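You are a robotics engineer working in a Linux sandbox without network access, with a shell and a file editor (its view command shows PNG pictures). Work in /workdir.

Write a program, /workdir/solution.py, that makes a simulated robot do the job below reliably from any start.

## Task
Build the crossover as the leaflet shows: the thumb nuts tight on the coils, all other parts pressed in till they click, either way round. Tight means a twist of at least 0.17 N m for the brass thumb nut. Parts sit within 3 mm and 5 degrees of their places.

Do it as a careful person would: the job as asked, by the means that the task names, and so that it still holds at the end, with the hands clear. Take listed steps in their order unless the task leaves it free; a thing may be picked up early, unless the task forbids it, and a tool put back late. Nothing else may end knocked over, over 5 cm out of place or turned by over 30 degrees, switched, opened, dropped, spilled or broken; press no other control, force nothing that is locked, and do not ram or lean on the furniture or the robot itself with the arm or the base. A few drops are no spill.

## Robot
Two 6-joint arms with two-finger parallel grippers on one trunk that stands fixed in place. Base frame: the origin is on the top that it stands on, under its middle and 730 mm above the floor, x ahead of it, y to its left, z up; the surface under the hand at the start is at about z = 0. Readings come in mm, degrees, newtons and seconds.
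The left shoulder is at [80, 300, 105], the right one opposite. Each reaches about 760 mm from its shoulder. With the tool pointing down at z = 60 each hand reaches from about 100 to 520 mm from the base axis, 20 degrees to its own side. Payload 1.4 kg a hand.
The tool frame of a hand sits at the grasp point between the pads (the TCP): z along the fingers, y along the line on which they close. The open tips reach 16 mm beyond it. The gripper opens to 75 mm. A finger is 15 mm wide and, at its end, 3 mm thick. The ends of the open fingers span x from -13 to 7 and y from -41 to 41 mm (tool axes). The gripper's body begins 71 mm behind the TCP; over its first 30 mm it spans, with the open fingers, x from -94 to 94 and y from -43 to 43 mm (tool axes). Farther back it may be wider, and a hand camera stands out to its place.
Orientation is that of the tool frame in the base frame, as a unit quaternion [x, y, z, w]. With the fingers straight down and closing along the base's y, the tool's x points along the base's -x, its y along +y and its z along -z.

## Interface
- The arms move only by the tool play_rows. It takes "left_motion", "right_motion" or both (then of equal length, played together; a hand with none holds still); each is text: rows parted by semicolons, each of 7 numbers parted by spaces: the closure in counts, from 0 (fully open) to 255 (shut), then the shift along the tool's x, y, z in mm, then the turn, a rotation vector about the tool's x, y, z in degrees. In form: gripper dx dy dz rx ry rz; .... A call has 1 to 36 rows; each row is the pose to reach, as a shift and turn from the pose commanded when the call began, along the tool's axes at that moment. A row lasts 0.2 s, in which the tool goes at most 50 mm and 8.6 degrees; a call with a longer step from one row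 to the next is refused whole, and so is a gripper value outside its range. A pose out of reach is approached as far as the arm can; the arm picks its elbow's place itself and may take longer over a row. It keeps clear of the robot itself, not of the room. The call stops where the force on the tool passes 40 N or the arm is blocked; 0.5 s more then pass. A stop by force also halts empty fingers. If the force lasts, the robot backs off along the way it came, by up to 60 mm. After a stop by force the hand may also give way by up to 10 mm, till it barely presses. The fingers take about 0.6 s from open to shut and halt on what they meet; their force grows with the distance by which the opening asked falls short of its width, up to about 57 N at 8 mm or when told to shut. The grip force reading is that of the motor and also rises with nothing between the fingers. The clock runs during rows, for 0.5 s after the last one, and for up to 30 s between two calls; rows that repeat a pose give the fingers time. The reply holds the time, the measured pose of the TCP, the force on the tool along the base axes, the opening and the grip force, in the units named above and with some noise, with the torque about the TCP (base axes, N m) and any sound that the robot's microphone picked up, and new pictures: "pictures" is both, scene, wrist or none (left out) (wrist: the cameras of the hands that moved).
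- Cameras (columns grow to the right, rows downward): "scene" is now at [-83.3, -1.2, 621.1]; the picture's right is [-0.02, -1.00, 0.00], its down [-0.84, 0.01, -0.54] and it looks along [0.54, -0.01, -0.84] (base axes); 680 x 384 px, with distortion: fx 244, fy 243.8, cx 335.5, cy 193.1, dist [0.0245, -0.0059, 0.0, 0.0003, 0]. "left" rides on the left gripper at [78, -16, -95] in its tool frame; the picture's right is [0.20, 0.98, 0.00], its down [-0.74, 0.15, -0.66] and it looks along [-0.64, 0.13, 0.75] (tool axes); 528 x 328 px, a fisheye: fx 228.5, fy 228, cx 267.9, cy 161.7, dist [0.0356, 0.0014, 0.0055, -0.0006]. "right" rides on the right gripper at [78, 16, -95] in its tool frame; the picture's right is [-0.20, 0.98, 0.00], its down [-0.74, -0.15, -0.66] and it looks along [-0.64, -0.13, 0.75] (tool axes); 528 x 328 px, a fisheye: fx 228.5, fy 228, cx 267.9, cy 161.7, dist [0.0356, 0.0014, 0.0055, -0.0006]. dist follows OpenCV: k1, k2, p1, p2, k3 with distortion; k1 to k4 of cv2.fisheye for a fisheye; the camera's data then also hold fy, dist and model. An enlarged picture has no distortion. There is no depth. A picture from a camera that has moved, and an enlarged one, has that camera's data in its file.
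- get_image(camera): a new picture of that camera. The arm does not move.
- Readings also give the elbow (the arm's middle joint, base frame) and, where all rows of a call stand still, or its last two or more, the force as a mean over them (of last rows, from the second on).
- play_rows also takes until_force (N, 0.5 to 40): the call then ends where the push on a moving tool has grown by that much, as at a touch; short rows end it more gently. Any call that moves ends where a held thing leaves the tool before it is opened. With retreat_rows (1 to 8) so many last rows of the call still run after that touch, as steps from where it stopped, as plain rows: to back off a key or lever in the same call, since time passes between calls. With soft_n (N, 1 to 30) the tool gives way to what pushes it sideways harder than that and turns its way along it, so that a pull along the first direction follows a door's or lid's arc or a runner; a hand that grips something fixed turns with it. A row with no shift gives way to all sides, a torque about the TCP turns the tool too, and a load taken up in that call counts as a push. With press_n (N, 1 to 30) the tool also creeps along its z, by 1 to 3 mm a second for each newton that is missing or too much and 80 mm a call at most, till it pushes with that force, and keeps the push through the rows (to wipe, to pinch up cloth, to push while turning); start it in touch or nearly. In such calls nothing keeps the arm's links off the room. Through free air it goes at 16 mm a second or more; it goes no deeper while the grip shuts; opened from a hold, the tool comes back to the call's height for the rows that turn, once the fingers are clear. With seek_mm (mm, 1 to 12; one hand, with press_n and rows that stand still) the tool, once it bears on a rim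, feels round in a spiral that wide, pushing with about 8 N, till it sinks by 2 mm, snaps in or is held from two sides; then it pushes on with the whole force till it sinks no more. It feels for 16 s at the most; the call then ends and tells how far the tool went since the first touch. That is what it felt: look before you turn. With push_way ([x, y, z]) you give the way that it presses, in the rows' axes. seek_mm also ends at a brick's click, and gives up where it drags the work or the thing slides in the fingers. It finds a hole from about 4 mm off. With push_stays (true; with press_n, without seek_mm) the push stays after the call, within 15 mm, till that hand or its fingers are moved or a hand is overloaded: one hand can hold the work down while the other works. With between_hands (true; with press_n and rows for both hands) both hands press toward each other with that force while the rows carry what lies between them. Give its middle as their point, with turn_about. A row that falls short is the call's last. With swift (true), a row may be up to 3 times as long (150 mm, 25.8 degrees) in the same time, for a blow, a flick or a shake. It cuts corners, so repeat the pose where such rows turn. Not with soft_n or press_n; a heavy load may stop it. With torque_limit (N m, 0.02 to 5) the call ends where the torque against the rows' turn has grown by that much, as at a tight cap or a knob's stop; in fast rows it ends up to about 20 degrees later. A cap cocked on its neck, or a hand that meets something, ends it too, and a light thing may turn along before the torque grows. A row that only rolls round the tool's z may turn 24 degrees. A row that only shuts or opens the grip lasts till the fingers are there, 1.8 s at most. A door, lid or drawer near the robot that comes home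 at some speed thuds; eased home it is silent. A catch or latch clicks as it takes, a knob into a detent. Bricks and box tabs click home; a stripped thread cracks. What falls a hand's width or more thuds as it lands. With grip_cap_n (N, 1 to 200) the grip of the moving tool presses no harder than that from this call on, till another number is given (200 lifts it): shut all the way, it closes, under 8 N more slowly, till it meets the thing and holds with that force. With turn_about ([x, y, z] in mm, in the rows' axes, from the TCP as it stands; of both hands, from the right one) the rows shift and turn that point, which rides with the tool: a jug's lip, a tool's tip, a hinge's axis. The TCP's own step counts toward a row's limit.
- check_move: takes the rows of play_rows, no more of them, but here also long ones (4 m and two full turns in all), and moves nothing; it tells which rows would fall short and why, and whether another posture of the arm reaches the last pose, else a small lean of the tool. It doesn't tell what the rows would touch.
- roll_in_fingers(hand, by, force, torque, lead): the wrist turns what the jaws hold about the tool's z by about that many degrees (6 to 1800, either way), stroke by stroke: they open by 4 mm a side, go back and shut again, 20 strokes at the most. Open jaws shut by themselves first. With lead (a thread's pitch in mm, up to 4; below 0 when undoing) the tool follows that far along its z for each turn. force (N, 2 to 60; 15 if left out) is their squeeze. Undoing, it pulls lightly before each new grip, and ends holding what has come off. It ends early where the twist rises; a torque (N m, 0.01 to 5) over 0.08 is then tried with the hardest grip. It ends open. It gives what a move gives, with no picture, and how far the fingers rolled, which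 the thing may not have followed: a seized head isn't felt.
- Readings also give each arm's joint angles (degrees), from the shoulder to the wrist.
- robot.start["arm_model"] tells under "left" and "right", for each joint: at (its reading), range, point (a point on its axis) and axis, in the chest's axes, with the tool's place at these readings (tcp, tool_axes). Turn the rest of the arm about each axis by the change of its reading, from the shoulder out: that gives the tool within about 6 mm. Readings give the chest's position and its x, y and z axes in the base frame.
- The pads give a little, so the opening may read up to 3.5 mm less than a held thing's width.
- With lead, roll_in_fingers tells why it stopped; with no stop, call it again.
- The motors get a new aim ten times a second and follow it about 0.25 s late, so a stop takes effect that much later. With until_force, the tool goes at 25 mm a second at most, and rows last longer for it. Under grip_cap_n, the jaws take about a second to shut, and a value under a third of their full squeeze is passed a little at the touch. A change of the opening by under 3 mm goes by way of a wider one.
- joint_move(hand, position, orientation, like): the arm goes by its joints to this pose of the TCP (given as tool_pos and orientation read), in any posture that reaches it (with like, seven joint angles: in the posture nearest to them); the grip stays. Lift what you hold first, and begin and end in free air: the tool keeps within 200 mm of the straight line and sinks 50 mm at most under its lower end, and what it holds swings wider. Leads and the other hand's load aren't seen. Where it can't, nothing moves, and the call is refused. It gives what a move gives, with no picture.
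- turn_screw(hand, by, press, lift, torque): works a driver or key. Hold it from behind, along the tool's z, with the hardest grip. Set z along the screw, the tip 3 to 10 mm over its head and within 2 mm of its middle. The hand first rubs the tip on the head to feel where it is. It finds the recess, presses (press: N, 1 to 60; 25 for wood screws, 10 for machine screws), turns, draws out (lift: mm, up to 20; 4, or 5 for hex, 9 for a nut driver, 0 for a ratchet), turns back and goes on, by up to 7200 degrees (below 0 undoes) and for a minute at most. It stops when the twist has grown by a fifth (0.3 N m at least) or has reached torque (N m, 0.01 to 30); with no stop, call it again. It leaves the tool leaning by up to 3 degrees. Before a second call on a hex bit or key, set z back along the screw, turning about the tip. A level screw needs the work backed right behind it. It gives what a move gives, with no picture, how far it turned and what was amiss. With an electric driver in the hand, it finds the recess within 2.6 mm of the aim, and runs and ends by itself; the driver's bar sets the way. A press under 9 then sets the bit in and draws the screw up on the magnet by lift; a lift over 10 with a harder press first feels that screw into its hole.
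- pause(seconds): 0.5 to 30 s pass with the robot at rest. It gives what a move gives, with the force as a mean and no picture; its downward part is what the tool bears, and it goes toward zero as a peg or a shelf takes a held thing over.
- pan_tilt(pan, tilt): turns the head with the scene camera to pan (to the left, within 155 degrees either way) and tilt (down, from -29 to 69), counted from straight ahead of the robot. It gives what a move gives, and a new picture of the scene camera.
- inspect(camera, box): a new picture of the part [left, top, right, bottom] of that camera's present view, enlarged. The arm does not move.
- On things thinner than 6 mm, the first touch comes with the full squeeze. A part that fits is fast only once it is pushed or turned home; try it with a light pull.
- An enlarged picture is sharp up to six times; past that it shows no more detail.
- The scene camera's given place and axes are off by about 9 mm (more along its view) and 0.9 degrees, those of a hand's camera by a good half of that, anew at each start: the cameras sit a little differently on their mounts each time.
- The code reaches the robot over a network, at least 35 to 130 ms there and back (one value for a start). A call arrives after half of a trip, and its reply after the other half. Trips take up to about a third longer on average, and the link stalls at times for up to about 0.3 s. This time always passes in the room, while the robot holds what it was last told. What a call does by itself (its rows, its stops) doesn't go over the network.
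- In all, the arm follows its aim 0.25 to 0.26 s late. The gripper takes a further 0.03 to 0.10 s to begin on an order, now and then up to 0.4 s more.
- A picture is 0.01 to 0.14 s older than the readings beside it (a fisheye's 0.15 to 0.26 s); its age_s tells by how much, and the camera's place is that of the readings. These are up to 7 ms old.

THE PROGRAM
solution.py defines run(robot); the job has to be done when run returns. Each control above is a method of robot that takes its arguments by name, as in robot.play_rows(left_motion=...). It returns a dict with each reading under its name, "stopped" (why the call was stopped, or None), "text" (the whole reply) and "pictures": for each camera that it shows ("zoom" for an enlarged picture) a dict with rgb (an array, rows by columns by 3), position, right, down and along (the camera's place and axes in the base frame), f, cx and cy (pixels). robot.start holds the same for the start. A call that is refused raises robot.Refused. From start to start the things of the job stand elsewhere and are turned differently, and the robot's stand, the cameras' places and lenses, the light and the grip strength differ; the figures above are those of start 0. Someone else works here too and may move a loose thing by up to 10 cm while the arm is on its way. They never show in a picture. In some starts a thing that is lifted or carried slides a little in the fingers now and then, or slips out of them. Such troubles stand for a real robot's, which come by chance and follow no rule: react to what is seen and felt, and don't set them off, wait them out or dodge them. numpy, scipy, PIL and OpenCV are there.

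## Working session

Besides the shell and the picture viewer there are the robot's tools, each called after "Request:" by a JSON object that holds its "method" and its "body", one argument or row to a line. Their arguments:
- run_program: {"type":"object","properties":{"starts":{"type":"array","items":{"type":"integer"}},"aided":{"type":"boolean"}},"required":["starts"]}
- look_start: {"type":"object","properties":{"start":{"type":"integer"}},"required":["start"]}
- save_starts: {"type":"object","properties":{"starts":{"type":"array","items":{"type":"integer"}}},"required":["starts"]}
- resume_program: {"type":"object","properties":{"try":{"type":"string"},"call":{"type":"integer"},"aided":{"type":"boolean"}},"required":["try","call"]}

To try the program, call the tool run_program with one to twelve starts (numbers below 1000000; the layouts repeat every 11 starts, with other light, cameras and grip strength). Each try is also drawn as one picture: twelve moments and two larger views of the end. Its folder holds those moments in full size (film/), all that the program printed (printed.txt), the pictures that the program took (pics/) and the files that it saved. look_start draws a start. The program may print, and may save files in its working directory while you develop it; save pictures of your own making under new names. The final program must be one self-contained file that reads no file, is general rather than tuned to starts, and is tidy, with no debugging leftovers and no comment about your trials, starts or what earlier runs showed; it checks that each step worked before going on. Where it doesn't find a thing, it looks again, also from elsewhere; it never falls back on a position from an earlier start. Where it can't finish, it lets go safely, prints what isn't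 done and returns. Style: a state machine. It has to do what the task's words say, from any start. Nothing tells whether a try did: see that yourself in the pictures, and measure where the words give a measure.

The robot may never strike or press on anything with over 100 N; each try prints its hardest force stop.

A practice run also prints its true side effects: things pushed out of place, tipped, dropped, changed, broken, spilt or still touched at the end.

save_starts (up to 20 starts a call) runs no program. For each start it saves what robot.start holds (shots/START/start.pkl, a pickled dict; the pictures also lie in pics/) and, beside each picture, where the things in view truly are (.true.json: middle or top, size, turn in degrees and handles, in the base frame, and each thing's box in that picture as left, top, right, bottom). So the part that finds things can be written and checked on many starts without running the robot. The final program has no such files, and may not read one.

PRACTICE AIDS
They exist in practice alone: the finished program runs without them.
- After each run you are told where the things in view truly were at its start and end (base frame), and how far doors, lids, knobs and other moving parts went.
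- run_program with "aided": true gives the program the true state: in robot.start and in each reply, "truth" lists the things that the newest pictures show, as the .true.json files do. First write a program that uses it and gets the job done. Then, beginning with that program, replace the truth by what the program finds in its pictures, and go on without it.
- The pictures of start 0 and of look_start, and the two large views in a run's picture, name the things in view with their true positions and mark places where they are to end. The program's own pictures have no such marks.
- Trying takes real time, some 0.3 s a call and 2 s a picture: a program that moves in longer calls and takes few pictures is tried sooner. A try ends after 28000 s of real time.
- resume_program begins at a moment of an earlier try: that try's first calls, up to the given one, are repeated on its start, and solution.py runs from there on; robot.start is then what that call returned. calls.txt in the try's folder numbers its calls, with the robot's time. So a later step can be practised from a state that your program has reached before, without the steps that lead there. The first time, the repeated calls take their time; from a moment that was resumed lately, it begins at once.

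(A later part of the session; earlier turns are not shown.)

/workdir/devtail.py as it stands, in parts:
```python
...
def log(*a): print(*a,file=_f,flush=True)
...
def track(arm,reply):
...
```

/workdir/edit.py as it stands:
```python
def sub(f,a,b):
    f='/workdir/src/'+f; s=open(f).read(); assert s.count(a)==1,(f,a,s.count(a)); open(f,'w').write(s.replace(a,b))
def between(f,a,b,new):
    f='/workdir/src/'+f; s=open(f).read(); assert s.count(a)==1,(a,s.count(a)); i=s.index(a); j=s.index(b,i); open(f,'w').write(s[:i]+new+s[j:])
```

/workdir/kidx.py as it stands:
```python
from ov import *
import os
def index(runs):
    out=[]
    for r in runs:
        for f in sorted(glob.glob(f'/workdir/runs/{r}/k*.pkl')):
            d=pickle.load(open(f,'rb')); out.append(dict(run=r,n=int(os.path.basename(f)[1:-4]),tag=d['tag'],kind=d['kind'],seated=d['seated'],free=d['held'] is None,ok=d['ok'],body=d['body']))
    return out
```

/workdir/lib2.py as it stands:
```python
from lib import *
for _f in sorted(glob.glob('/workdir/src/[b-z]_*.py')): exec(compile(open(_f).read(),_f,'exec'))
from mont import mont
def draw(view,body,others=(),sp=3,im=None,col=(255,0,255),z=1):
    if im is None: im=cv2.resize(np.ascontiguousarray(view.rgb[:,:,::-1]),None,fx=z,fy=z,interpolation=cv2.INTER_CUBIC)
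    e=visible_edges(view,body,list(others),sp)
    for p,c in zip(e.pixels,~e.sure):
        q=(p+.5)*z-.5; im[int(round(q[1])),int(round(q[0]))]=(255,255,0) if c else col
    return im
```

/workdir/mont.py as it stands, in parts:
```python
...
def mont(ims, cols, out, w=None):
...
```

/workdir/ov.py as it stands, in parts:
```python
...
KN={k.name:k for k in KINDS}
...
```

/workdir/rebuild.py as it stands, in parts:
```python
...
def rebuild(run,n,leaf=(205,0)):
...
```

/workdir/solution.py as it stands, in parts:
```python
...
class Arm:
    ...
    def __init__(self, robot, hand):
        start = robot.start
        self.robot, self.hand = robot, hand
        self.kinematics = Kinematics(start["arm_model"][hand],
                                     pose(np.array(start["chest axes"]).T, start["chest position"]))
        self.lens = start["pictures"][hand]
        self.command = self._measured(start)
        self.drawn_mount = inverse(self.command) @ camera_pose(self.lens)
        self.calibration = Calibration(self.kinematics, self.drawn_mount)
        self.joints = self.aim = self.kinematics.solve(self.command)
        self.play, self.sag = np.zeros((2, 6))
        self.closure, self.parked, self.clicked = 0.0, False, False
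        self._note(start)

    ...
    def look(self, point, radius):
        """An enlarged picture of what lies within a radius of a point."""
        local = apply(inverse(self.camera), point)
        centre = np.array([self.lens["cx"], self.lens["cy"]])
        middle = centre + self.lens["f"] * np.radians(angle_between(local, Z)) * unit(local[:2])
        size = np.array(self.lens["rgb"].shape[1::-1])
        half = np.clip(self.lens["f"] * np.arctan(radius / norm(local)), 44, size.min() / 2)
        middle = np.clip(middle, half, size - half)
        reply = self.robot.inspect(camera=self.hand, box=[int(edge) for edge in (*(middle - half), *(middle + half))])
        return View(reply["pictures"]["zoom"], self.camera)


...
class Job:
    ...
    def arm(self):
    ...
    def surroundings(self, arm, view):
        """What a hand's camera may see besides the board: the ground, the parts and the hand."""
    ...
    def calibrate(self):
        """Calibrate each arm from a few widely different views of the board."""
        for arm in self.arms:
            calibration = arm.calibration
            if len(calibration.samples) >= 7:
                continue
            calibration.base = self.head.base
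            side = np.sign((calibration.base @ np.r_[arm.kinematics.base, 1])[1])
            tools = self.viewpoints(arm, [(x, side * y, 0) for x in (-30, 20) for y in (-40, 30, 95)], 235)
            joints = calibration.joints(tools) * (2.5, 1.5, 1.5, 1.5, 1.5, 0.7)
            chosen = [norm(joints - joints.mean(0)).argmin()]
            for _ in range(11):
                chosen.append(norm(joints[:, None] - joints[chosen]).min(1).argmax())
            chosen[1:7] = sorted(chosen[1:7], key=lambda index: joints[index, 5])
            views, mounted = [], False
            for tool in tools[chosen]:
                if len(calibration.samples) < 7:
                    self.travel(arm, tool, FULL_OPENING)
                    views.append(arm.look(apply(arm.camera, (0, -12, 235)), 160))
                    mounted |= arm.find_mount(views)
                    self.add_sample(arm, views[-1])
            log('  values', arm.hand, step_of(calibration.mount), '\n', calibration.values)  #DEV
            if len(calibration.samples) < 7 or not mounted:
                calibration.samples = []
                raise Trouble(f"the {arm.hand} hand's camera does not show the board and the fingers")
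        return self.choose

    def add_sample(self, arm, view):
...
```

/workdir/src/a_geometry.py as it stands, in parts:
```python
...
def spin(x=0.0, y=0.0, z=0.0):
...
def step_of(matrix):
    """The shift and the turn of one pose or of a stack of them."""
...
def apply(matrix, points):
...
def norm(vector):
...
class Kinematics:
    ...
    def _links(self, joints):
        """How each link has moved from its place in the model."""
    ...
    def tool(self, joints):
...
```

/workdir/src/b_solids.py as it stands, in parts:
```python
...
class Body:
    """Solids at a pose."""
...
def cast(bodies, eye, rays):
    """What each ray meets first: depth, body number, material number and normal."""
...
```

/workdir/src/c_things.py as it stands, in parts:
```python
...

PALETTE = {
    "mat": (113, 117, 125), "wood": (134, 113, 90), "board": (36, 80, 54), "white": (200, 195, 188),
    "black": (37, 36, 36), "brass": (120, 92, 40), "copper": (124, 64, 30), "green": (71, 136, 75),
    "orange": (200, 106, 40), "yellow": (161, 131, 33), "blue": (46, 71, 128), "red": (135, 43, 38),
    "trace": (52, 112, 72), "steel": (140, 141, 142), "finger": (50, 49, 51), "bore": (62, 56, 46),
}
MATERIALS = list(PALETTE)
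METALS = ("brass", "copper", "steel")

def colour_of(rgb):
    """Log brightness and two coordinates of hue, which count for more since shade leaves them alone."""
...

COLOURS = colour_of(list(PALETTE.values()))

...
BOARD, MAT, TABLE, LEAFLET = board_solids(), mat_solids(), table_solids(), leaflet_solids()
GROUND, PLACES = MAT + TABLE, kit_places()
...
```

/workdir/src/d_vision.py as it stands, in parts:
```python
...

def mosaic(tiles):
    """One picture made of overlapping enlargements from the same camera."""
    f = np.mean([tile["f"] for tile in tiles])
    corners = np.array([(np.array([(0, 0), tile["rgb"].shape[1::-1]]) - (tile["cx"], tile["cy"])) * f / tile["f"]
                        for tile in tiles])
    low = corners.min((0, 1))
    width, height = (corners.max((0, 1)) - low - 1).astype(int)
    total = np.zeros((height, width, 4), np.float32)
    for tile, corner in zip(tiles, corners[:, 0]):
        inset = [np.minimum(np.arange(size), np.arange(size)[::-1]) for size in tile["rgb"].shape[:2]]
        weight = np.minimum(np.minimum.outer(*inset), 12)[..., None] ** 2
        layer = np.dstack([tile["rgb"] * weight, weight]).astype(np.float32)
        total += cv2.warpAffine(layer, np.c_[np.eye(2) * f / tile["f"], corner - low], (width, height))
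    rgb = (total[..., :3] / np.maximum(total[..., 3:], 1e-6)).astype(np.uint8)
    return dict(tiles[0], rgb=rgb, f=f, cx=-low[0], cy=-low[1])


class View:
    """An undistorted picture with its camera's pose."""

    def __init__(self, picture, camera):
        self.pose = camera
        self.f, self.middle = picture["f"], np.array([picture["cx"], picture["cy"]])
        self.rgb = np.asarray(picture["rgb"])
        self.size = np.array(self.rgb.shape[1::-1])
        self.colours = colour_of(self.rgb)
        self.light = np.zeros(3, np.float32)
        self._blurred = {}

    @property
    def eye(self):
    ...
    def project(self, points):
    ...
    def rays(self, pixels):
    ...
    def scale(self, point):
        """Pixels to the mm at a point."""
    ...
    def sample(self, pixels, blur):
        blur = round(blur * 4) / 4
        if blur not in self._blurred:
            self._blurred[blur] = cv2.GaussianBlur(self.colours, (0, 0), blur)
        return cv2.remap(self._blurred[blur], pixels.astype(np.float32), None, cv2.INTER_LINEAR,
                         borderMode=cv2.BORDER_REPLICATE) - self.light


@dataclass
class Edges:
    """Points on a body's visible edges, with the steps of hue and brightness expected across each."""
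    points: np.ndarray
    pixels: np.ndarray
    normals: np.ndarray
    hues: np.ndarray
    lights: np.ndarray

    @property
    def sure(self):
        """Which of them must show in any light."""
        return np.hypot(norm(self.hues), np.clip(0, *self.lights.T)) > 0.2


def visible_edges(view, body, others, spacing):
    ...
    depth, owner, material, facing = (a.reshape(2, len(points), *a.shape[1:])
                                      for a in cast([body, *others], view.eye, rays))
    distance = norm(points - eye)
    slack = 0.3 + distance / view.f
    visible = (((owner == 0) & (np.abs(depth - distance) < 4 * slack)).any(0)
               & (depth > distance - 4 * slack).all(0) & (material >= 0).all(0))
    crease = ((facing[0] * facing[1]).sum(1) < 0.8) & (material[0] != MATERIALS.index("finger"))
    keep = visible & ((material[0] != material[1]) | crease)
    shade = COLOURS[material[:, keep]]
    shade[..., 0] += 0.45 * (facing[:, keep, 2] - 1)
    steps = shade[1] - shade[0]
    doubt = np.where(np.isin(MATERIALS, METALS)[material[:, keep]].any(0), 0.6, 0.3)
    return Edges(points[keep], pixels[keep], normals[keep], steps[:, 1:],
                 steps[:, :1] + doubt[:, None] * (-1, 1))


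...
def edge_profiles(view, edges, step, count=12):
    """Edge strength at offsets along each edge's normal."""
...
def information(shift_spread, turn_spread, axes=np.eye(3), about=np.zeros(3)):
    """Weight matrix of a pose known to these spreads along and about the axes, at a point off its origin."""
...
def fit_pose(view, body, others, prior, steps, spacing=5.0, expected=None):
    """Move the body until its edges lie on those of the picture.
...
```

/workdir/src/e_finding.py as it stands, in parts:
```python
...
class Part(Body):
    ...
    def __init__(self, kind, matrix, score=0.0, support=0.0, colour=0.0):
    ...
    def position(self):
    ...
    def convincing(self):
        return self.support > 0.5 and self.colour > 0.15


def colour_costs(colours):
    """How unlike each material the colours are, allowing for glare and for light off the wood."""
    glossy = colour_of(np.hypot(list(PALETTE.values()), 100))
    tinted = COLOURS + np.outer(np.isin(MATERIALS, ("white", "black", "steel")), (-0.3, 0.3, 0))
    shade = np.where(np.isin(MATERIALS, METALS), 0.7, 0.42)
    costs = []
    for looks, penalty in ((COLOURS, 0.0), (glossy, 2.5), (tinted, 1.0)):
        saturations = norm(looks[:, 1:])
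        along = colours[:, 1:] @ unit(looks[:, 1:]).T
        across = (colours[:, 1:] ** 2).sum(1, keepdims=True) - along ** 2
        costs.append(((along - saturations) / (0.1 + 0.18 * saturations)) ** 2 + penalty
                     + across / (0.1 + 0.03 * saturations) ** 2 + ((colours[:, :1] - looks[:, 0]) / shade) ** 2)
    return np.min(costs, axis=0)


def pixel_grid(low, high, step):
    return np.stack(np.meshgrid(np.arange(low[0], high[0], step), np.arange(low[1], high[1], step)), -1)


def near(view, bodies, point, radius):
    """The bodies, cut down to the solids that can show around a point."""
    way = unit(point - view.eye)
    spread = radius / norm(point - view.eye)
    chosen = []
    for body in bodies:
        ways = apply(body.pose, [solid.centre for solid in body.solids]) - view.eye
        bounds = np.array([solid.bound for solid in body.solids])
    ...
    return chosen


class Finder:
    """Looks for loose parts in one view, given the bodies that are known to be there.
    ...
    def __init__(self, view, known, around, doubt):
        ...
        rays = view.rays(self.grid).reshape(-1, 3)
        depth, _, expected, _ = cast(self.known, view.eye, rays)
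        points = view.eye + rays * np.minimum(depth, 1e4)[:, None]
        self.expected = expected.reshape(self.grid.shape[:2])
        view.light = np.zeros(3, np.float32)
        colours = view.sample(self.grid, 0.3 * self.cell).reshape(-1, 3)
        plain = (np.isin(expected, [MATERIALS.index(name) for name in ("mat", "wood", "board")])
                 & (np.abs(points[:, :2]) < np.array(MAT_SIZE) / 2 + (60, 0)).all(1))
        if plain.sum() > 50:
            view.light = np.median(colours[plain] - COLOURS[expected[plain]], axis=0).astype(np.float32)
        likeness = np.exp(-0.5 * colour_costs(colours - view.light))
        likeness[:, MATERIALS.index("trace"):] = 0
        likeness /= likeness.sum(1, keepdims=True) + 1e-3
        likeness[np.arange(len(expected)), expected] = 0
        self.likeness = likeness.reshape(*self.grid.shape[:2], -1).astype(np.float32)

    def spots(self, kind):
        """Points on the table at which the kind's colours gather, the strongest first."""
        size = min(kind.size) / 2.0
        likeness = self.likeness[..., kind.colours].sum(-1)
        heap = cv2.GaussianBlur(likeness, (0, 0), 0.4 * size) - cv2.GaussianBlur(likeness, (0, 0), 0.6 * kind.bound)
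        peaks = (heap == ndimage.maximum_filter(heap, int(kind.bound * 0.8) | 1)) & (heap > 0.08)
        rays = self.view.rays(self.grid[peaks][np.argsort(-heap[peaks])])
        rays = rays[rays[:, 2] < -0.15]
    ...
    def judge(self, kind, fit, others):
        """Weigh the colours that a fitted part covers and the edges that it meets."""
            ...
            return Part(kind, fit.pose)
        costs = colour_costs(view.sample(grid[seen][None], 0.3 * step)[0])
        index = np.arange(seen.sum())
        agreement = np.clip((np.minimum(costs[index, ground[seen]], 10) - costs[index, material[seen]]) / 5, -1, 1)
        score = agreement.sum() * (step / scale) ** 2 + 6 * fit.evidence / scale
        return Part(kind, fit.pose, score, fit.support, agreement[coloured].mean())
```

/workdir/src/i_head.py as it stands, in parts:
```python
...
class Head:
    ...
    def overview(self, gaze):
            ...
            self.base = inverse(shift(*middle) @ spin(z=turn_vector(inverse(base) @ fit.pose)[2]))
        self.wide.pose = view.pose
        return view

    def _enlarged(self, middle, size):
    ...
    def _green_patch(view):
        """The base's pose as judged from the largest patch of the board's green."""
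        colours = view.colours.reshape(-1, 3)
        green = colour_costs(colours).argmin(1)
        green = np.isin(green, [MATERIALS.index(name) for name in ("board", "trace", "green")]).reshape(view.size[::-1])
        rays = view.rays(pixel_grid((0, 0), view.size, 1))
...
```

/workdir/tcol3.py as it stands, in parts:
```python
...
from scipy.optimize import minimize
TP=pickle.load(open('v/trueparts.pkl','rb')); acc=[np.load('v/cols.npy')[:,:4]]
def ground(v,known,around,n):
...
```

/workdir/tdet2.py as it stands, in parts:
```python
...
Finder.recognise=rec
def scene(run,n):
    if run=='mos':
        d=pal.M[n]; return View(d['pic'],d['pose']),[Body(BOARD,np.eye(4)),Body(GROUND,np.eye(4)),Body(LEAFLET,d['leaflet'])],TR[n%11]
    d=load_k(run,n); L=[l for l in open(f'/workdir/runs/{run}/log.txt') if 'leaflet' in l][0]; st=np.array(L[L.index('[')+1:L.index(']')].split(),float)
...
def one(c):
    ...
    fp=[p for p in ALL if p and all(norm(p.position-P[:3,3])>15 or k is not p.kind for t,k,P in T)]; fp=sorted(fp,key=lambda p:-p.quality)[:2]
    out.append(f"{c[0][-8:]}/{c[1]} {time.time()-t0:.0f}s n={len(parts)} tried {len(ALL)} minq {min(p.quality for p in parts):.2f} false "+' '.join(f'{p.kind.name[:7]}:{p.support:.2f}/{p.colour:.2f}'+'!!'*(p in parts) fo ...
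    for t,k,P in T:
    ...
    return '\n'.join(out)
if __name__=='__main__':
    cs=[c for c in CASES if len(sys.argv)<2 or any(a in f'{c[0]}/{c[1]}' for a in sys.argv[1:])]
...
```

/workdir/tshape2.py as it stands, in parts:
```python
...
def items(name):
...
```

```bash
cd /workdir; export OMP_NUM_THREADS=1; cp -r src src_025; cat > ta.py <<'E'
from edit import *
between('c_things.py','PALETTE = {','MATERIALS = list','''PALETTE = {  # in shade, in plain light and in glare
    "mat": ((76, 79, 83), (113, 117, 125), (140, 145, 153)),
    "wood": ((72, 58, 45), (134, 113, 90), (225, 212, 195)),
    "board": ((20, 55, 34), (36, 80, 54), (70, 110, 85)),
    "trace": ((32, 80, 50), (52, 112, 72), (103, 150, 118)),
    "finger": ((32, 31, 31), (50, 49, 51), (79, 78, 77)),
    "bore": ((29, 18, 8), (62, 56, 46), (90, 84, 76)),
    "steel": ((66, 66, 68), (140, 141, 142), (229, 235, 245)),
    "brass": ((56, 44, 22), (120, 92, 40), (240, 211, 130)),
    "copper": ((68, 33, 13), (145, 75, 35), (255, 204, 152)),
    "white": ((98, 93, 87), (200, 195, 188), (232, 230, 226)),
    "black": ((22, 22, 24), (37, 36, 36), (110, 111, 115)),
    "green": ((42, 78, 41), (71, 136, 75), (115, 190, 122)),
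    "orange": ((131, 70, 32), (200, 104, 36), (250, 190, 150)),
    "yellow": ((100, 79, 20), (170, 138, 31), (248, 237, 169)),
    "blue": ((29, 49, 94), (46, 71, 128), (164, 182, 231)),
    "red": ((88, 27, 21), (135, 41, 37), (220, 154, 158)),
}
''')
sub('c_things.py','COLOURS = colour_of(list(PALETTE.values()))','SHADES = colour_of(list(PALETTE.values()))\nCOLOURS = SHADES[:, 1]')
sub('d_vision.py','''    def __init__(self, picture, camera):
        self.pose = camera''','''    def __init__(self, picture, camera, light=0.0):
        self.pose = camera''')
sub('d_vision.py','''        self.colours = colour_of(self.rgb)
        self.light = np.zeros(3, np.float32)
''','''        self.colours = colour_of(self.rgb)
        self.light = light  # the camera's brightness and colour cast
        self.backdrops = {}  # for a material of the ground, a coarse picture of its colour
''')
sub('d_vision.py','''borderMode=cv2.BORDER_REPLICATE) - self.light
''','''borderMode=cv2.BORDER_REPLICATE) - self.light

    def colours_of(self, materials, pixels):
        """The colours that materials should have at these pixels."""
        colours = COLOURS[materials]
        for material, backdrop in self.backdrops.items():
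            columns, rows = (pixels * backdrop.shape[1::-1] / self.size).astype(int).T
            colours = np.where((materials == material)[..., None], backdrop[rows, columns], colours)
        return colours

    def light_on_mat(self, bodies):
        """The camera's brightness and colour cast, as the mat shows them."""
        grid = pixel_grid((0, 0), self.size, 8)
        mat = MATERIALS.index("mat")
        shows = cast(bodies, self.eye, self.rays(grid).reshape(-1, 3))[2] == mat
        return self.light + np.median(self.sample(grid, 1.0).reshape(-1, 3)[shows], axis=0) - COLOURS[mat]
''')
sub('d_vision.py','shade = COLOURS[material[:, keep]]','shade = view.colours_of(material[:, keep], pixels[keep])')
sub('e_finding.py','''def pixel_grid(low, high, step):
    return np.stack(np.meshgrid(np.arange(low[0], high[0], step), np.arange(low[1], high[1], step)), -1)


''','')
sub('d_vision.py','def mosaic(tiles):','''def pixel_grid(low, high, step):
    return np.stack(np.meshgrid(np.arange(low[0], high[0], step), np.arange(low[1], high[1], step)), -1)


def mosaic(tiles):''')
between('e_finding.py','def colour_costs(colours):','def near(view','''def likelihoods(colours):
    """How likely each material is to show each of these colours, anywhere between shade and glare."""
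    shade, plain, glare = SHADES.swapaxes(0, 1)
    looks = np.concatenate([np.linspace(shade, plain, 5), np.linspace(plain, glare, 5)[1:]])
    total = np.zeros((len(colours), len(MATERIALS)))
    for look in looks:
        paling = look * (0, 0.14, 0.14)
        spreads = np.diag([0.2, 0.13, 0.06]) ** 2 + paling[:, :, None] * paling[:, None]
        roots = np.linalg.cholesky(np.linalg.inv(spreads))
        gaps = (colours - look[:, None]) @ roots.astype(np.float32)
        total += np.exp(-0.5 * np.einsum("mni,mni->nm", gaps, gaps)) / np.sqrt(np.linalg.det(2 * np.pi * spreads))
    return total / len(looks)


def backdrop(colours, mask, usual, spread):
    """The colour that prevails among the masked cells round each cell of a picture."""
    weights = mask.astype(np.float32)
    for _ in range(4):
        total = cv2.GaussianBlur(np.dstack([colours * weights[..., None], weights]), (0, 0), spread)
        local = (total[..., :3] + 1e-3 * usual) / (total[..., 3:] + 1e-3)
        weights = mask / (1 + ((colours - local) ** 2).sum(-1) / 0.15 ** 2) ** 2
    return local


''')
between('e_finding.py','        self.expected = expected.reshape','    def spots(self','''        colours = view.sample(self.grid, 0.3 * self.cell)
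        for material in map(MATERIALS.index, ("mat", "wood", "board")):
            mask = (expected == material).reshape(self.grid.shape[:2])
            view.backdrops[material] = backdrop(colours, mask, COLOURS[material], 11)
        likeness, ground = self.weigh(colours.reshape(-1, 3), self.grid.reshape(-1, 2), expected)
        likeness[:, :MATERIALS.index("brass")] = 0
        likeness /= (likeness.sum(1) + 2 * ground)[:, None]
        likeness[np.arange(len(expected)), expected] = 0
        self.likeness = likeness.reshape(*self.grid.shape[:2], -1).astype(np.float32)

    def weigh(self, colours, pixels, behind):
        """How likely the colours at some pixels are on each material, and on what is known to be there."""
        materials = likelihoods(colours)
        gaps = (colours - self.view.colours_of(behind, pixels)) / (0.11, 0.06, 0.04)
        plain = 150 * np.exp(-0.5 * (gaps ** 2).sum(1)) * np.isin(behind, list(self.view.backdrops))
        return materials, plain + 0.2 * materials[np.arange(len(behind)), behind] + 0.02

''')
sub('e_finding.py','''        depth, _, expected, _ = cast(self.known, view.eye, rays)
        points = view.eye + rays * np.minimum(depth, 1e4)[:, None]
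''','''        expected = cast(self.known, view.eye, rays)[2]
''')
between('e_finding.py','        costs = colour_costs(view.sample(grid[seen]','        score = agreement','''        own, other = self.weigh(view.sample(grid[seen][None], 0.3 * step)[0], grid[seen], ground[seen])
        agreement = np.clip(np.log(own[np.arange(len(own)), material[seen]] / other + 1e-9) / 2.5, -1, 1)
''')
sub('i_head.py','''        colours = view.colours.reshape(-1, 3)
        green = colour_costs(colours).argmin(1)
''','''        green = likelihoods(view.colours.reshape(-1, 3)).argmax(1)
''')
sub('i_head.py','''        self.wide.pose = view.pose
        return view''','''        self.wide.pose = view.pose
        view.light = view.light_on_mat([Body(BOARD + GROUND, np.eye(4))])
        return view''')
sub('g_arm.py','return View(reply["pictures"]["zoom"], self.camera)','return View(reply["pictures"]["zoom"], self.camera, self.light)')
sub('g_arm.py','''        self.lens = start["pictures"][hand]
''','''        self.lens, self.light = start["pictures"][hand], 0.0
''')
sub('j_job.py','''                    self.add_sample(arm, views[-1])
''','''                    self.add_sample(arm, views[-1])
            arm.light = np.median([view.light_on_mat([self.fixed[0], *self.surroundings(arm, view)]) for view in views], 0)
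''')
s=open('tdet2.py').read().replace("def scene(run,n):","def scene(run,n):\n    v,k,t=scene0(run,n); v.light=v.light_on_mat(k); return v,k,t\ndef scene0(run,n):").replace("f'{p.kind.name[:7]}:{p.support:.2f}/{p.colour:.2f}'","f'{p.kind.name[:7]}@{p.position[0]:.0f},{p.position[1]:.0f}:{p.support:.2f}/{p.colour:.2f}'"); open('tdet2.py','w').write(s)
E
python ta.py; time python tdet2.py 107 122 139 140 146 147/2 155 138/2
```

```text
start107/1 15s n=15 tried 19 minq 1.01 false resisto@204,295:0.41/0.61 large c@-4,292:0.53/0.18
      thumb nut [-176.  -26.  -12.] e 5 tilt 9/27 dy 0 0.82/0.96
start107/2 20s n=15 tried 22 minq 1.02 false resisto@200,288:0.40/0.97 large c@-4,291:0.67/0.17
start122/1 16s n=15 tried 22 minq 0.82 false medium @-187,63:0.45/0.22
      thumb nut [176. 367. -12.] e 4 tilt 9/0 dy 0 0.51/0.62
start122/2 17s n=15 tried 18 minq 0.85 false medium @-187,62:0.76/0.20 resisto@-250,286:0.01/0.82
      fuse [ 161. -329.   -1.] e 13 tilt 0/109 dy 22 0.53/0.64
start138/2 17s n=15 tried 25 minq 0.82 false resisto@-261,-408:0.68/0.30 resisto@184,-150:0.56/0.52!!
    MISSED resistor [ 190. -237.  -14.] rank 1 d 16 0.42/0.22 e 19
      terminal block [-217. -284.  -13.] e 2 tilt 0/180 dy 0 0.93/0.74
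start139/1 17s n=14 tried 36 minq 0.83 false black c@-229,253:0.45/0.93 black c@-232,-381:0.38/0.92
      thumb nut [210. 258. -13.] e 4 tilt 180/180 dy 0 0.65/0.36
    MISSED black capacitor [-199. -138.   -8.] rank 1 d 0 0.89/0.09 e 1
start139/2 20s n=14 tried 40 minq 0.84 false large c@123,67:0.89/0.14 black c@-275,203:0.51/0.79!!
      thumb nut [210. 258. -13.] e 4 tilt 180/180 dy 0 0.73/0.21
    MISSED fuse [-183. -259.  -18.] rank 0 d 4 0.91/0.00 e 1
    MISSED black capacitor [-199. -138.   -8.] rank 5 d 1 0.47/0.07 e 4
start140/1 16s n=14 tried 22 minq 1.08 false resisto@209,298:0.55/0.90 fuse@175,268:0.60/0.70
    MISSED fuse [ 192. -330.  -18.] rank 0 d 10 0.50/0.93 e 1
start140/2 22s n=14 tried 22 minq 1.07 false resisto@208,297:0.53/0.89 fuse@175,267:0.64/0.64
    MISSED fuse [ 192. -330.  -18.] rank 0 d 10 0.41/0.91 e 1
start146/1 16s n=15 tried 19 minq 0.86 false large c@-152,297:0.43/0.18 large c@85,395:0.13/0.40
      red capacitor [ 196. -286.   -5.] e 1 tilt 0/0 dy 0 0.56/0.59
start146/2 20s n=14 tried 19 minq 1.10 false large c@-149,299:0.92/0.13 large c@77,389:0.21/0.36
    MISSED red capacitor [ 196. -286.   -5.] rank 0 d 19 0.53/0.50 e 1
start147/2 19s n=15 tried 18 minq 0.99 false medium @-149,248:0.70/0.06 large c@-149,253:0.39/-0.26
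start155/1 14s n=15 tried 17 minq 0.83 false medium @-187,63:0.43/0.24
      fuse [ 161. -329.   -1.] e 1 tilt 0/0 dy -1 0.68/0.29
start155/2 18s n=15 tried 20 minq 0.93 false medium @-187,61:0.91/0.17 large c@-183,68:0.27/-0.14
      fuse [ 161. -329.   -1.] e 11 tilt 0/90 dy -54 0.69/0.48
real	2m13.173s
user	4m6.647s
sys	0m5.353s
```

```bash
cd /workdir; export OMP_NUM_THREADS=1; cat > tshow.py <<'E'
from tdet2 import *
TP=pickle.load(open('v/trueparts.pkl','rb'))
def show(r,n,name,idx=0):
    c=(r if 'start' in r or r=='mos' else '029_start'+r,n); v,known,t=scene(*c); F=Finder(v,known,np.zeros(3),.1); k=KN[name]; P=[p for kk,p,s in TP[c] if kk==name][idx]
    oth=near(v,known,P[:3,3],2*k.bound); f=fit_pose(v,Body(k.solids,P),oth,information((8,8,.1),(.1,.1,20)),np.maximum(v.scale(P[:3,3])*np.array([.9,.55,.3]),.8),.08*k.bound*v.scale(P[:3,3])); q=F.judge(k,f,oth)
    cc=v.project(P[:3,3]); R=int((k.bound+8)*v.scale(P[:3,3])); x0,y0=(cc-R).astype(int); z=300/(2*R)
    im=cv2.resize(np.ascontiguousarray(v.rgb[y0:y0+2*R,x0:x0+2*R,::-1]),(300,300),interpolation=cv2.INTER_CUBIC); a=im.copy()
    e=visible_edges(v,Body(k.solids,f.pose),oth,1.5); o,st=edge_profiles(v,e,.8); s=st[:,10:15].max(1)
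    for p,su,ss in zip(e.pixels,e.sure,s): cv2.circle(a,tuple(((p-(x0,y0)+.5)*z).astype(int).tolist()),2,((0,255,0) if ss>.1 else (0,0,255)) if su else (255,200,0),-1)
    g=pixel_grid((x0,y0),(x0+2*R,y0+2*R),1); G=g.reshape(-1,2); rays=v.rays(G); dep,_,mat,_=cast([Body(k.solids,f.pose)],v.eye,rays); gr=cast(oth,v.eye,rays)[2]; col=v.sample(g,.5).reshape(-1,3); own,other=F.weigh(col,G,gr)
    m=np.where(mat>=0,mat,k.colours[0]); ag=np.clip(np.log(own[np.arange(len(m)),m]/other+1e-9)/2.5,-1,1).reshape(g.shape[:2]); b=cv2.resize(np.dstack([0*ag,np.maximum(ag,0),np.maximum(-ag,0)])*255,(300,300),interpolation=0).astype(np.uint8)
    cv2.putText(b,f'{r}/{n} {q.support:.2f}/{q.colour:.2f}',(3,14),0,.5,(255,255,255),1)
    print(r,name,'light',v.light,'median',np.median(col[mat==k.colours[0]],0),'model',SHADES[k.colours[0]].round(2).tolist().__repr__()[:0],SHADES[k.colours[0]].ravel())
    return np.vstack([im,a,b])
if __name__=='__main__':
    mont([show(*a) for a in eval(sys.argv[1])],7,'v/m.png')
E
python tshow.py "[('139',1,'black capacitor'),('139',2,'black capacitor'),('139',2,'fuse'),('140',2,'fuse'),('146',2,'red capacitor'),('138',2,'resistor'),('155',1,'fuse')]"
```

```text
139 black capacitor light [0.11 0.4  0.08] median [4.11 0.23 0.  ] model  [ 3.49 -0.11 -0.06  3.84  0.04 -0.02  4.8  -0.07 -0.02]
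139 black capacitor light [0.1  0.41 0.08] median [4.13 0.34 0.01] model  [ 3.49 -0.11 -0.06  3.84  0.04 -0.02  4.8  -0.07 -0.02]
139 fuse light [0.1  0.41 0.08] median [4.6  2.76 0.49] model  [ 4.36  2.1   0.08  4.64  2.63  0.3   5.31  0.84 -0.04]
140 fuse light [0.09 0.02 0.04] median [ 5.21  0.85 -0.07] model  [ 4.36  2.1   0.08  4.64  2.63  0.3   5.31  0.84 -0.04]
146 red capacitor light [0.05 0.03 0.  ] median [ 4.25  1.72 -0.73] model  [ 3.88  1.99 -0.8   4.25  1.95 -0.96  5.22  0.54 -0.36]
138 resistor light [-0.    0.01  0.03] median [ 4.99  0.13 -0.01] model  [4.63 0.19 0.01 5.32 0.1  0.01 5.48 0.04 0.01]
155 fuse light [0.   0.36 0.07] median [4.62 1.89 0.05] model  [ 4.36  2.1   0.08  4.64  2.63  0.3   5.31  0.84 -0.04]
```

View /workdir/v/m.png

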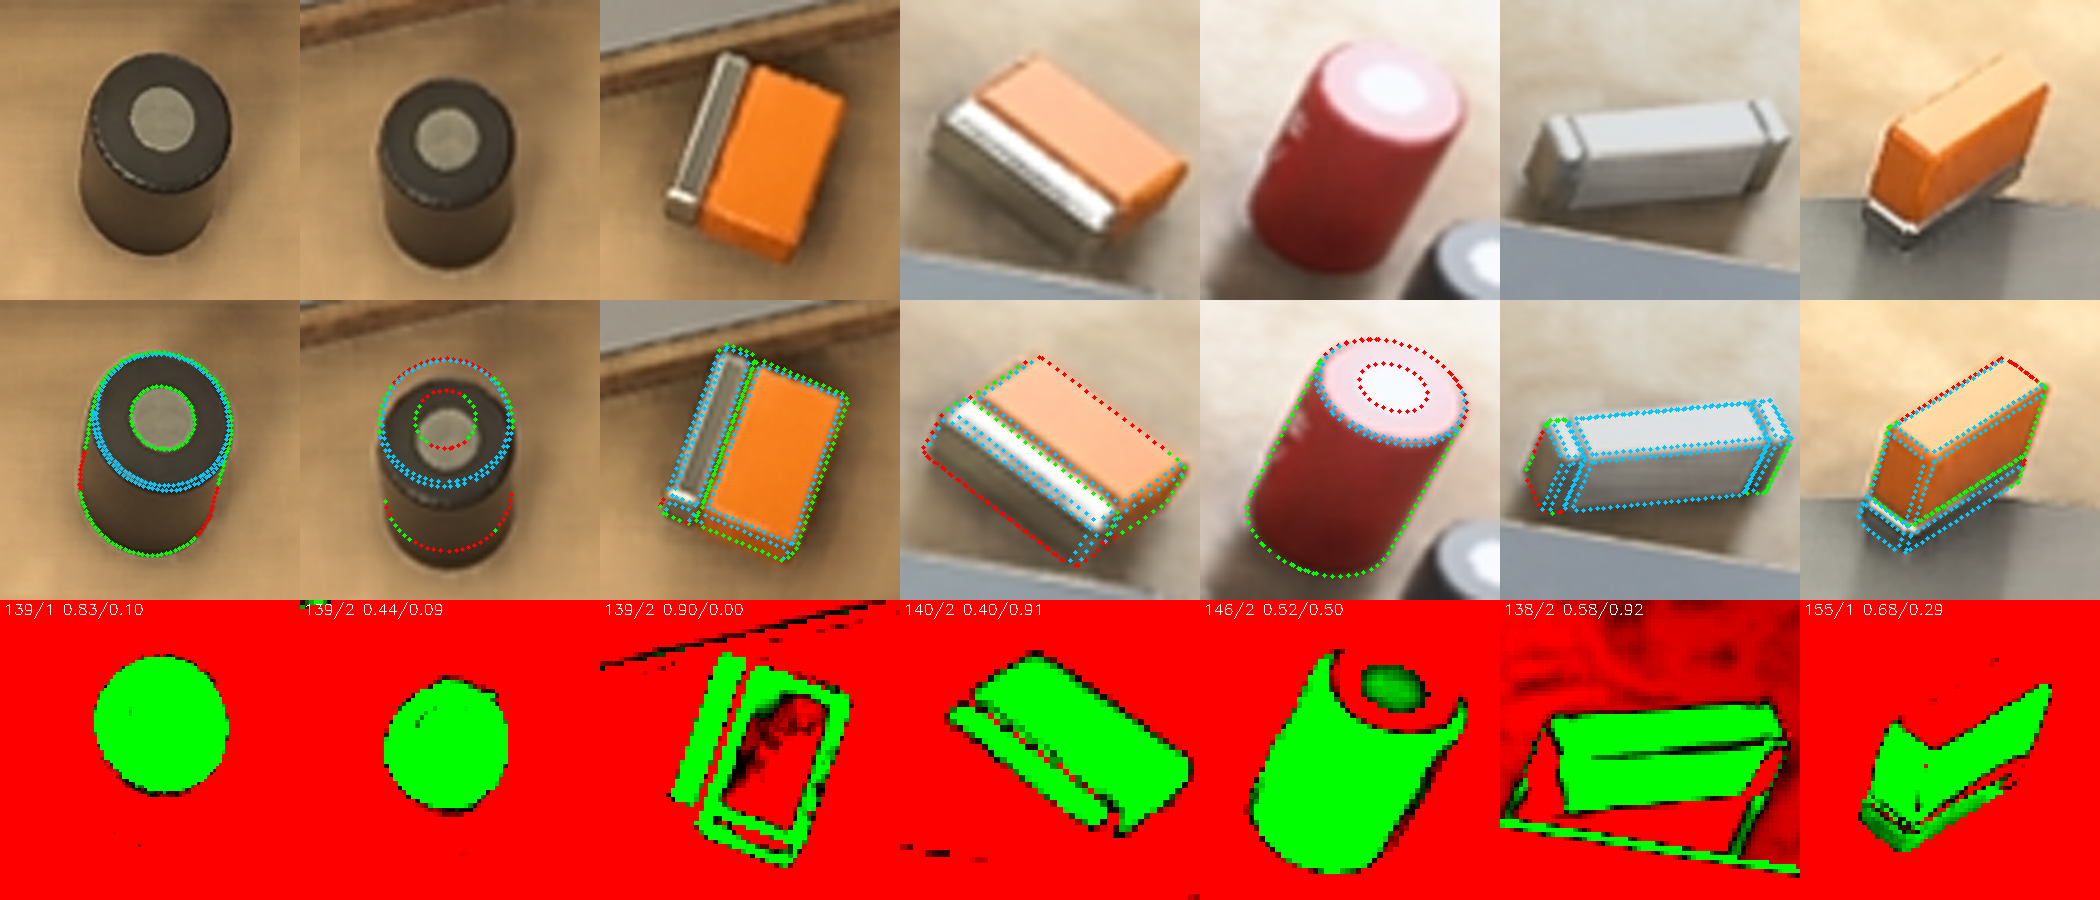

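```bash
cd /workdir; export OMP_NUM_THREADS=1; cat > ta.py <<'E'
from edit import *
sub('e_finding.py','''        paling = look * (0, 0.14, 0.14)
        spreads = np.diag([0.2, 0.13, 0.06]) ** 2 + paling[:, :, None] * paling[:, None]
''','''        paling = look * (0, 0.14, 0.14)
        spreads = np.c_[np.full(len(look), 0.2), np.where(MIRRORS, 0.24, 0.13), 0.05 + 0.04 * norm(look[:, 1:])]
        spreads = spreads[:, :, None] ** 2 * np.eye(3) + paling[:, :, None] * paling[:, None]
''')
sub('c_things.py','METALS = ("brass", "copper", "steel")','METALS = np.isin(MATERIALS, ("brass", "copper", "steel"))\nMIRRORS = np.isin(MATERIALS, ("black", "steel"))  # they take on the tint of what is near')
sub('d_vision.py','np.isin(MATERIALS, METALS)[material[:, keep]]','METALS[material[:, keep]]')
sub('c_things.py','"steel": ((66, 66, 68),','"steel": ((70, 66, 60),')
sub('c_things.py','"black": ((22, 22, 24), (37, 36, 36), (110, 111, 115))','"black": ((23, 22, 21), (42, 38, 34), (112, 110, 110))')
sub('d_vision.py','''    shade[..., 0] += 0.45 * (facing[:, keep, 2] - 1)
''','''    glaring = view.glare(pixels[keep]) * (facing[:, keep, 2] > 0.9) * (owner[:, keep] == 0)
    shade += glaring[..., None] * (SHADES[material[:, keep], 2] - shade)
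    shade[..., 0] += 0.45 * (facing[:, keep, 2] - 1)
''')
sub('d_vision.py','''    def light_on_mat(self''','''    def glare(self, pixels):
        """How much level faces glare at these pixels, from 0 to 1, judged by how the wood pales."""
        wood = MATERIALS.index("wood")
        _, plain, glaring = SHADES[wood, :, 1]
        return np.clip((plain - self.colours_of(np.full(len(pixels), wood), pixels)[:, 1]) / (plain - glaring), 0, 1)

    def light_on_mat(self''')
sub('e_finding.py','return self.support > 0.5 and self.colour > 0.15','return self.support > 0.42 and self.colour > 0.1')
E
python ta.py; time python tdet2.py 107 122 139 140 146 147/2 155 138/2
```

```text
start107/1 18s n=15 tried 16 minq 1.15 false large c@-4,291:0.52/0.17
      thumb nut [-176.  -26.  -12.] e 5 tilt 9/27 dy 0 0.82/0.97
start107/2 22s n=15 tried 20 minq 1.07 false resisto@-263,351:0.24/0.70 resisto@-263,351:0.24/0.70
start122/1 22s n=15 tried 22 minq 0.93 false medium @-188,62:0.48/0.22
start122/2 22s n=15 tried 18 minq 1.03 false medium @-187,62:0.79/0.20 resisto@-253,286:0.16/0.62
      terminal block [-109. -336.   -2.] e 2 tilt 0/180 dy -0 0.94/0.83
start138/2 18s n=15 tried 17 minq 1.09 false resisto@-255,283:0.00/0.43 resisto@-255,283:0.00/0.43
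      terminal block [-217. -284.  -13.] e 2 tilt 0/180 dy 0 0.93/0.75
start139/1 16s n=15 tried 25 minq 0.94 false large c@123,67:0.66/0.18
start139/2 24s n=15 tried 37 minq 0.93 false large c@123,67:0.89/0.15 black c@-227,257:0.54/0.82!!
    MISSED black capacitor [-199. -138.   -8.] rank 2 d 5 0.92/0.77 e 1
start140/1 15s n=15 tried 16 minq 1.09 false large c@-3,292:0.53/0.17
start140/2 17s n=15 tried 19 minq 0.95 false large c@-2,292:0.24/0.19
start146/1 16s n=15 tried 18 minq 1.03 false medium @94,259:0.60/0.07 large c@-152,298:0.42/0.17
start146/2 17s n=15 tried 17 minq 0.93 false large c@-150,299:0.91/0.13
start147/2 17s n=15 tried 17 minq 1.19 false medium @-149,248:0.70/0.07 large c@-143,244:0.30/-0.26
start155/1 16s n=15 tried 18 minq 0.85 false medium @-187,63:0.44/0.24 large c@-185,65:0.34/-0.19
      thumb nut [176. 367. -12.] e 15 tilt 9/0 dy 0 0.77/0.70
      fuse [ 161. -329.   -1.] e 1 tilt 0/0 dy -1 0.69/0.32
start155/2 19s n=14 tried 20 minq 1.12 false medium @-187,61:0.91/0.17 large c@-187,63:0.36/-0.16
    MISSED fuse [ 161. -329.   -1.] rank 0 d 9 0.64/0.28 e 1
real	2m18.729s
user	4m8.946s
sys	0m6.413s
```

```bash
cd /workdir; cat tlook.py; cat src/a_geometry.py | sed -n '1,30p;95,190p'; grep -n "class Body" -A16 src/b_solids.py
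```

```text
from kidx import *
import json
RUNS=[r for r in sorted(os.listdir('runs')) if r[:3] in sys.argv[1:]]
for i in index(RUNS):
    if i['tag']!='look' or i['body'] is None: continue
    d=load_k(i['run'],i['n']); v=d['view']; k=KN[i['kind']]; b=i['body']; pt=b[:3,3]
    sc=[*d['fixed'],*d['P'],Body(finger_solids(d['arm'][2])+PALM,d['tool'])]
    t=time.time(); F=Finder(v,sc,pt,1.5); sp=F.spots(k); f=F.find(k,1,sp[norm((sp-pt)[:,:2])<k.bound+26][:3])
    if not f: print(i['run'],i['n'],k.name,'NONE'); continue
    p=f[0]; g=F.settle(k,p.pose,d['fixed'])
    print(i['run'],i['n'],k.name[:8],p.position.round(1),'old',(pt-p.position).round(1),'tilt',round(k.tilt(b),1),round(k.tilt(p.pose),1),'cue',round((p.pose-g)[2,3],1),'sup',round(p.support,2),round(p.colour,2),round(time.time()-t,1))
import functools
import itertools
from collections import Counter
from dataclasses import dataclass

import cv2
import numpy as np
from numpy.linalg import inv as inverse
from scipy import ndimage
from scipy.optimize import least_squares
from scipy.spatial import ConvexHull
from scipy.spatial.transform import Rotation

# ----------------------------------------------------------------------------
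# Geometry. Poses are 4 x 4 matrices; lengths are in mm, angles in degrees.
# ----------------------------------------------------------------------------

X, Y, Z = np.eye(3)
DOWN = np.diag([-1.0, 1.0, -1.0])
HANDS = ("left", "right")


def pose(rotation=None, position=(0, 0, 0)):
    matrix = np.eye(4)
    matrix[:3, 3] = position
    if rotation is not None:
        matrix[:3, :3] = rotation
    return matrix


    delta = a @ inverse(b)
    return np.r_[apply(delta, pivot) - pivot, turn_vector(delta)]


def along_ray(matrix, eye, level):
    """A pose moved to a height along the line of sight."""
    ray = matrix[:3, 3] - eye
    return pose(matrix[:3, :3], eye + ray * (level - eye[2]) / ray[2])


def blend(a, b, share):
    return nudge(a, share * difference(b, a, a[:3, 3]), a[:3, 3])


class Kinematics:
    """Closed-form kinematics of one arm, taken from the robot's own arm model.

    The joints are swing, shoulder, elbow, wrist pitch, wrist yaw and roll.
    """

    JOINTS = [0, 1, 3, 4, 5, 6]

    def __init__(self, model, chest):
        self.at = np.array(model["at"])[self.JOINTS]
        self.low, self.high = np.array(model["range"])[self.JOINTS].T
        self.points = apply(chest, np.array(model["point"])[self.JOINTS])
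        self.axes = unit(np.array(model["axis"])[self.JOINTS] @ chest[:3, :3].T)
        tool_axes = Rotation.from_matrix(np.array(model["tool_axes"]).T).as_matrix()
        self.home = chest @ pose(tool_axes, model["tcp"])
        base, shoulder, elbow, pitch, yaw, roll = self.points
        wrist = roll + self.axes[5] * ((yaw - roll) @ self.axes[5])
        out = np.cross(self.axes[1], Z)
        self.base = np.r_[base[:2], shoulder[2]]
        self.shoulder_out = (shoulder - base) @ out
        links = np.array([elbow - shoulder, pitch - elbow, wrist - pitch])
        self.lengths = norm(links)
        self.wrist_in_tool = apply(inverse(self.home), wrist)
        self.signs = np.array([self.axes[0, 2], 1, 1, 1, -self.axes[4] @ out,
                               self.axes[5] @ self.home[:3, 2]]).round()
        self.zero = self.at - self.signs * self._angles(self.home[None])[0]
        self.twists = np.zeros((6, 4, 4))
        self.twists[:, :3, :3] = np.cross(np.eye(3), self.axes[:, None])
        self.twists[:, :3, 3] = np.cross(self.points, self.axes)

    def _angles(self, tools):
        rotation = tools[:, :3, :3]
        wrist = rotation @ self.wrist_in_tool + tools[:, :3, 3] - self.base
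        swing = np.arctan2(wrist[:, 1], wrist[:, 0])
        out = np.stack([np.cos(swing), np.sin(swing), 0 * swing], 1)
        side = np.cross(Z, out)
        along = rotation[:, :, 2]
        yaw = -np.arcsin(np.clip((along * side).sum(1), -1, 1))
        dip = np.arctan2(-along[:, 2], (along * out).sum(1))
        back = -np.sin(dip)[:, None] * out - np.cos(dip)[:, None] * Z
        roll = np.arctan2(-(rotation[:, :, 1] * back).sum(1), (rotation[:, :, 0] * back).sum(1))
        upper, fore, hand = self.lengths
        reach = norm(wrist[:, :2]) - self.shoulder_out - hand * np.cos(dip)
        rise = wrist[:, 2] + hand * np.sin(dip)
        cosine = (reach ** 2 + rise ** 2 - upper ** 2 - fore ** 2) / (2 * upper * fore)
        bend = np.arccos(np.where(np.abs(cosine) <= 1, cosine, np.nan))
        lift = np.arctan2(rise, reach) + np.arctan2(fore * np.sin(bend), upper + fore * np.cos(bend))
        return np.degrees(np.stack([swing, -lift, bend, dip + lift - bend, yaw, roll], 1))

    def solve(self, tools):
        """Joint angles for one tool pose or a stack of them; NaN where out of reach."""
        tools = np.asarray(tools)
        joints = self.zero + self.signs * self._angles(tools.reshape(-1, 4, 4))
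        return joints.reshape(*tools.shape[:-2], 6)

    def margin(self, joints):
        """Degrees left to the nearest joint limit."""
        room = np.minimum(joints - self.low, self.high - joints)
        room[..., 2] = np.minimum(room[..., 2], joints[..., 2] - 30)
        return np.nan_to_num(room.min(-1), nan=-90.0)

    def _links(self, joints):
        """How each link has moved from its place in the model."""
        angles = np.radians(joints - self.at)[..., None, None]
        links = np.eye(4) + np.sin(angles) * self.twists + (1 - np.cos(angles)) * (self.twists @ self.twists)
        for joint in range(1, 6):
            links[..., joint, :, :] = links[..., joint - 1, :, :] @ links[..., joint, :, :]
        return links

    def tool(self, joints):
        return self._links(joints)[..., -1, :, :] @ self.home

    def levers(self, joints, point):
        """How fast a point of the tool moves with each joint, in mm to the radian."""
        links = self._links(joints)
        place = links[..., -1:, :3, :] @ (self.home @ np.r_[point, 1])
        axes = (links[..., :3, :3] @ self.axes[..., None])[..., 0]
        pivots = (links[..., :3, :3] @ self.points[..., None])[..., 0] + links[..., :3, 3]
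        return np.cross(axes, place - pivots)
101:class Body:
102-    """Solids at a pose."""
103-    solids: list
104-    pose: np.ndarray
105-
106-    def distance(self, points):
107-        local = apply(inverse(self.pose), points)
108-        return np.min([solid.distance(local) for solid in self.solids], axis=0)
109-
110-
111-def cast(bodies, eye, rays):
112-    """What each ray meets first: depth, body number, material number and normal."""
113-    depth = np.full(len(rays), np.inf)
114-    owner, material = np.full((2, len(rays)), -1)
115-    normal = np.zeros((len(rays), 3))
116-    for number, body in enumerate(bodies):
117-        local_eye, local_rays = apply(inverse(body.pose), eye), rays @ body.pose[:3, :3]
```

```bash
cd /workdir; export OMP_NUM_THREADS=1; cat > ta.py <<'E'
from rebuild import *
job,d=rebuild('025_start7',138)
T=pickle.load(open('runs/025_start7/track.pkl','rb'))
def pts(a,q):
    k=a.kinematics; L=k._links(q); return np.array([apply(L[i],k.points[i]) for i in range(6)]+[k.tool(q)[:3,3]])
A={a.hand:a for a in job.arms}
for t in T[-6:]:
    a=A[t['hand']]; print(t['call'],t['hand'],t['q'].round(),t['cmd'].round()); print(pts(a,t['q'])[2:].round().tolist(), step_of(a.kinematics.tool(t['q'])@spin(y=180)).round())
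print(A['left'].kinematics.base,A['right'].kinematics.base, step_of(A['left'].calibration.base))
def mast(a,q):
    p=pts(a,q); s=np.linspace(0,1,8)[:,None]; P=np.vstack([p[2]+s*(p[3]-p[2]),p[3]+s*(p[5]-p[3])]); return norm(P[:,:2]).min()
for r in sorted(glob.glob('runs/02[145]_*')):
    T=pickle.load(open(r+'/track.pkl','rb')); m=np.array([mast(A[t['hand']],t['q']) for t in T]); print(r,np.sort(m)[:6].round())
E
python ta.py
```

```text
548 left [ 90.  44.  83.  70. 141. -62.] [ 90.  45.  84.  67. 141. -63.]
[[59.0, 98.0, 296.0], [57.0, -135.0, 198.0], [57.0, -152.0, 116.0], [84.0, -108.0, 106.0], [211.0, -74.0, 60.0]] [ 211.  -74.   60.   73.    4. -145.]
549 left [ 90.  40.  78.  78. 141. -63.] [ 90.  38.  76.  81. 141. -63.]
[[60.0, 111.0, 307.0], [61.0, -134.0, 245.0], [61.0, -151.0, 163.0], [88.0, -107.0, 152.0], [214.0, -72.0, 108.0]] [ 214.  -72.  108.   73.    4. -145.]
550 left [ 90.  42.  82.  72. 141. -62.] [ 91.  41.  81.  74. 141. -62.]
[[59.0, 102.0, 300.0], [58.0, -134.0, 210.0], [58.0, -151.0, 127.0], [86.0, -107.0, 117.0], [212.0, -73.0, 73.0]] [ 212.  -73.   73.   73.    4. -145.]
551 left [ 90.  43.  83.  69. 142. -62.] [ 91.  44.  84.  68. 141. -62.]
[[59.0, 99.0, 297.0], [58.0, -133.0, 198.0], [58.0, -151.0, 116.0], [86.0, -107.0, 106.0], [213.0, -74.0, 63.0]] [ 213.  -74.   63.   74.    3. -145.]
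552 left [ 90.  39.  79.  79. 142. -63.] [ 90.  37.  76.  82. 142. -63.]
[[60.0, 115.0, 311.0], [59.0, -130.0, 251.0], [60.0, -147.0, 169.0], [87.0, -103.0, 159.0], [214.0, -70.0, 116.0]] [ 214.  -70.  116.   74.    3. -145.]
553 left [ 90.  38.  79.  79. 142. -63.] [ 90.  37.  76.  82. 142. -63.]
[[60.0, 117.0, 312.0], [59.0, -129.0, 255.0], [59.0, -147.0, 173.0], [87.0, -103.0, 163.0], [214.0, -70.0, 120.0]] [ 214.  -70.  120.   74.    3. -145.]
[ 60.1 300.  104.9] [  60.1 -300.   104.9] [-365.62  -81.55  -22.1     0.      0.      0.63]
runs/021_start0 [168. 178. 187. 188. 188. 190.]
runs/021_start3 [150. 151. 151. 151. 152. 152.]
runs/021_start5 [161. 180. 184. 189. 210. 228.]
runs/021_start9 [154. 162. 184. 189. 230. 259.]
runs/024_start0 [129. 165. 179. 220. 221. 233.]
runs/024_start3 [ 94.  94.  94.  94.  97. 156.]
runs/024_start5 [142. 148. 148. 150. 151. 156.]
runs/024_start9 [60. 60. 60. 60. 60. 60.]
runs/025_start10 [119. 120. 120. 122. 123. 142.]
runs/025_start6 [101. 102. 102. 102. 103. 104.]
runs/025_start7 [57. 58. 58. 59. 61. 61.]
runs/025_start8 [155. 159. 173. 188. 192. 201.]
```

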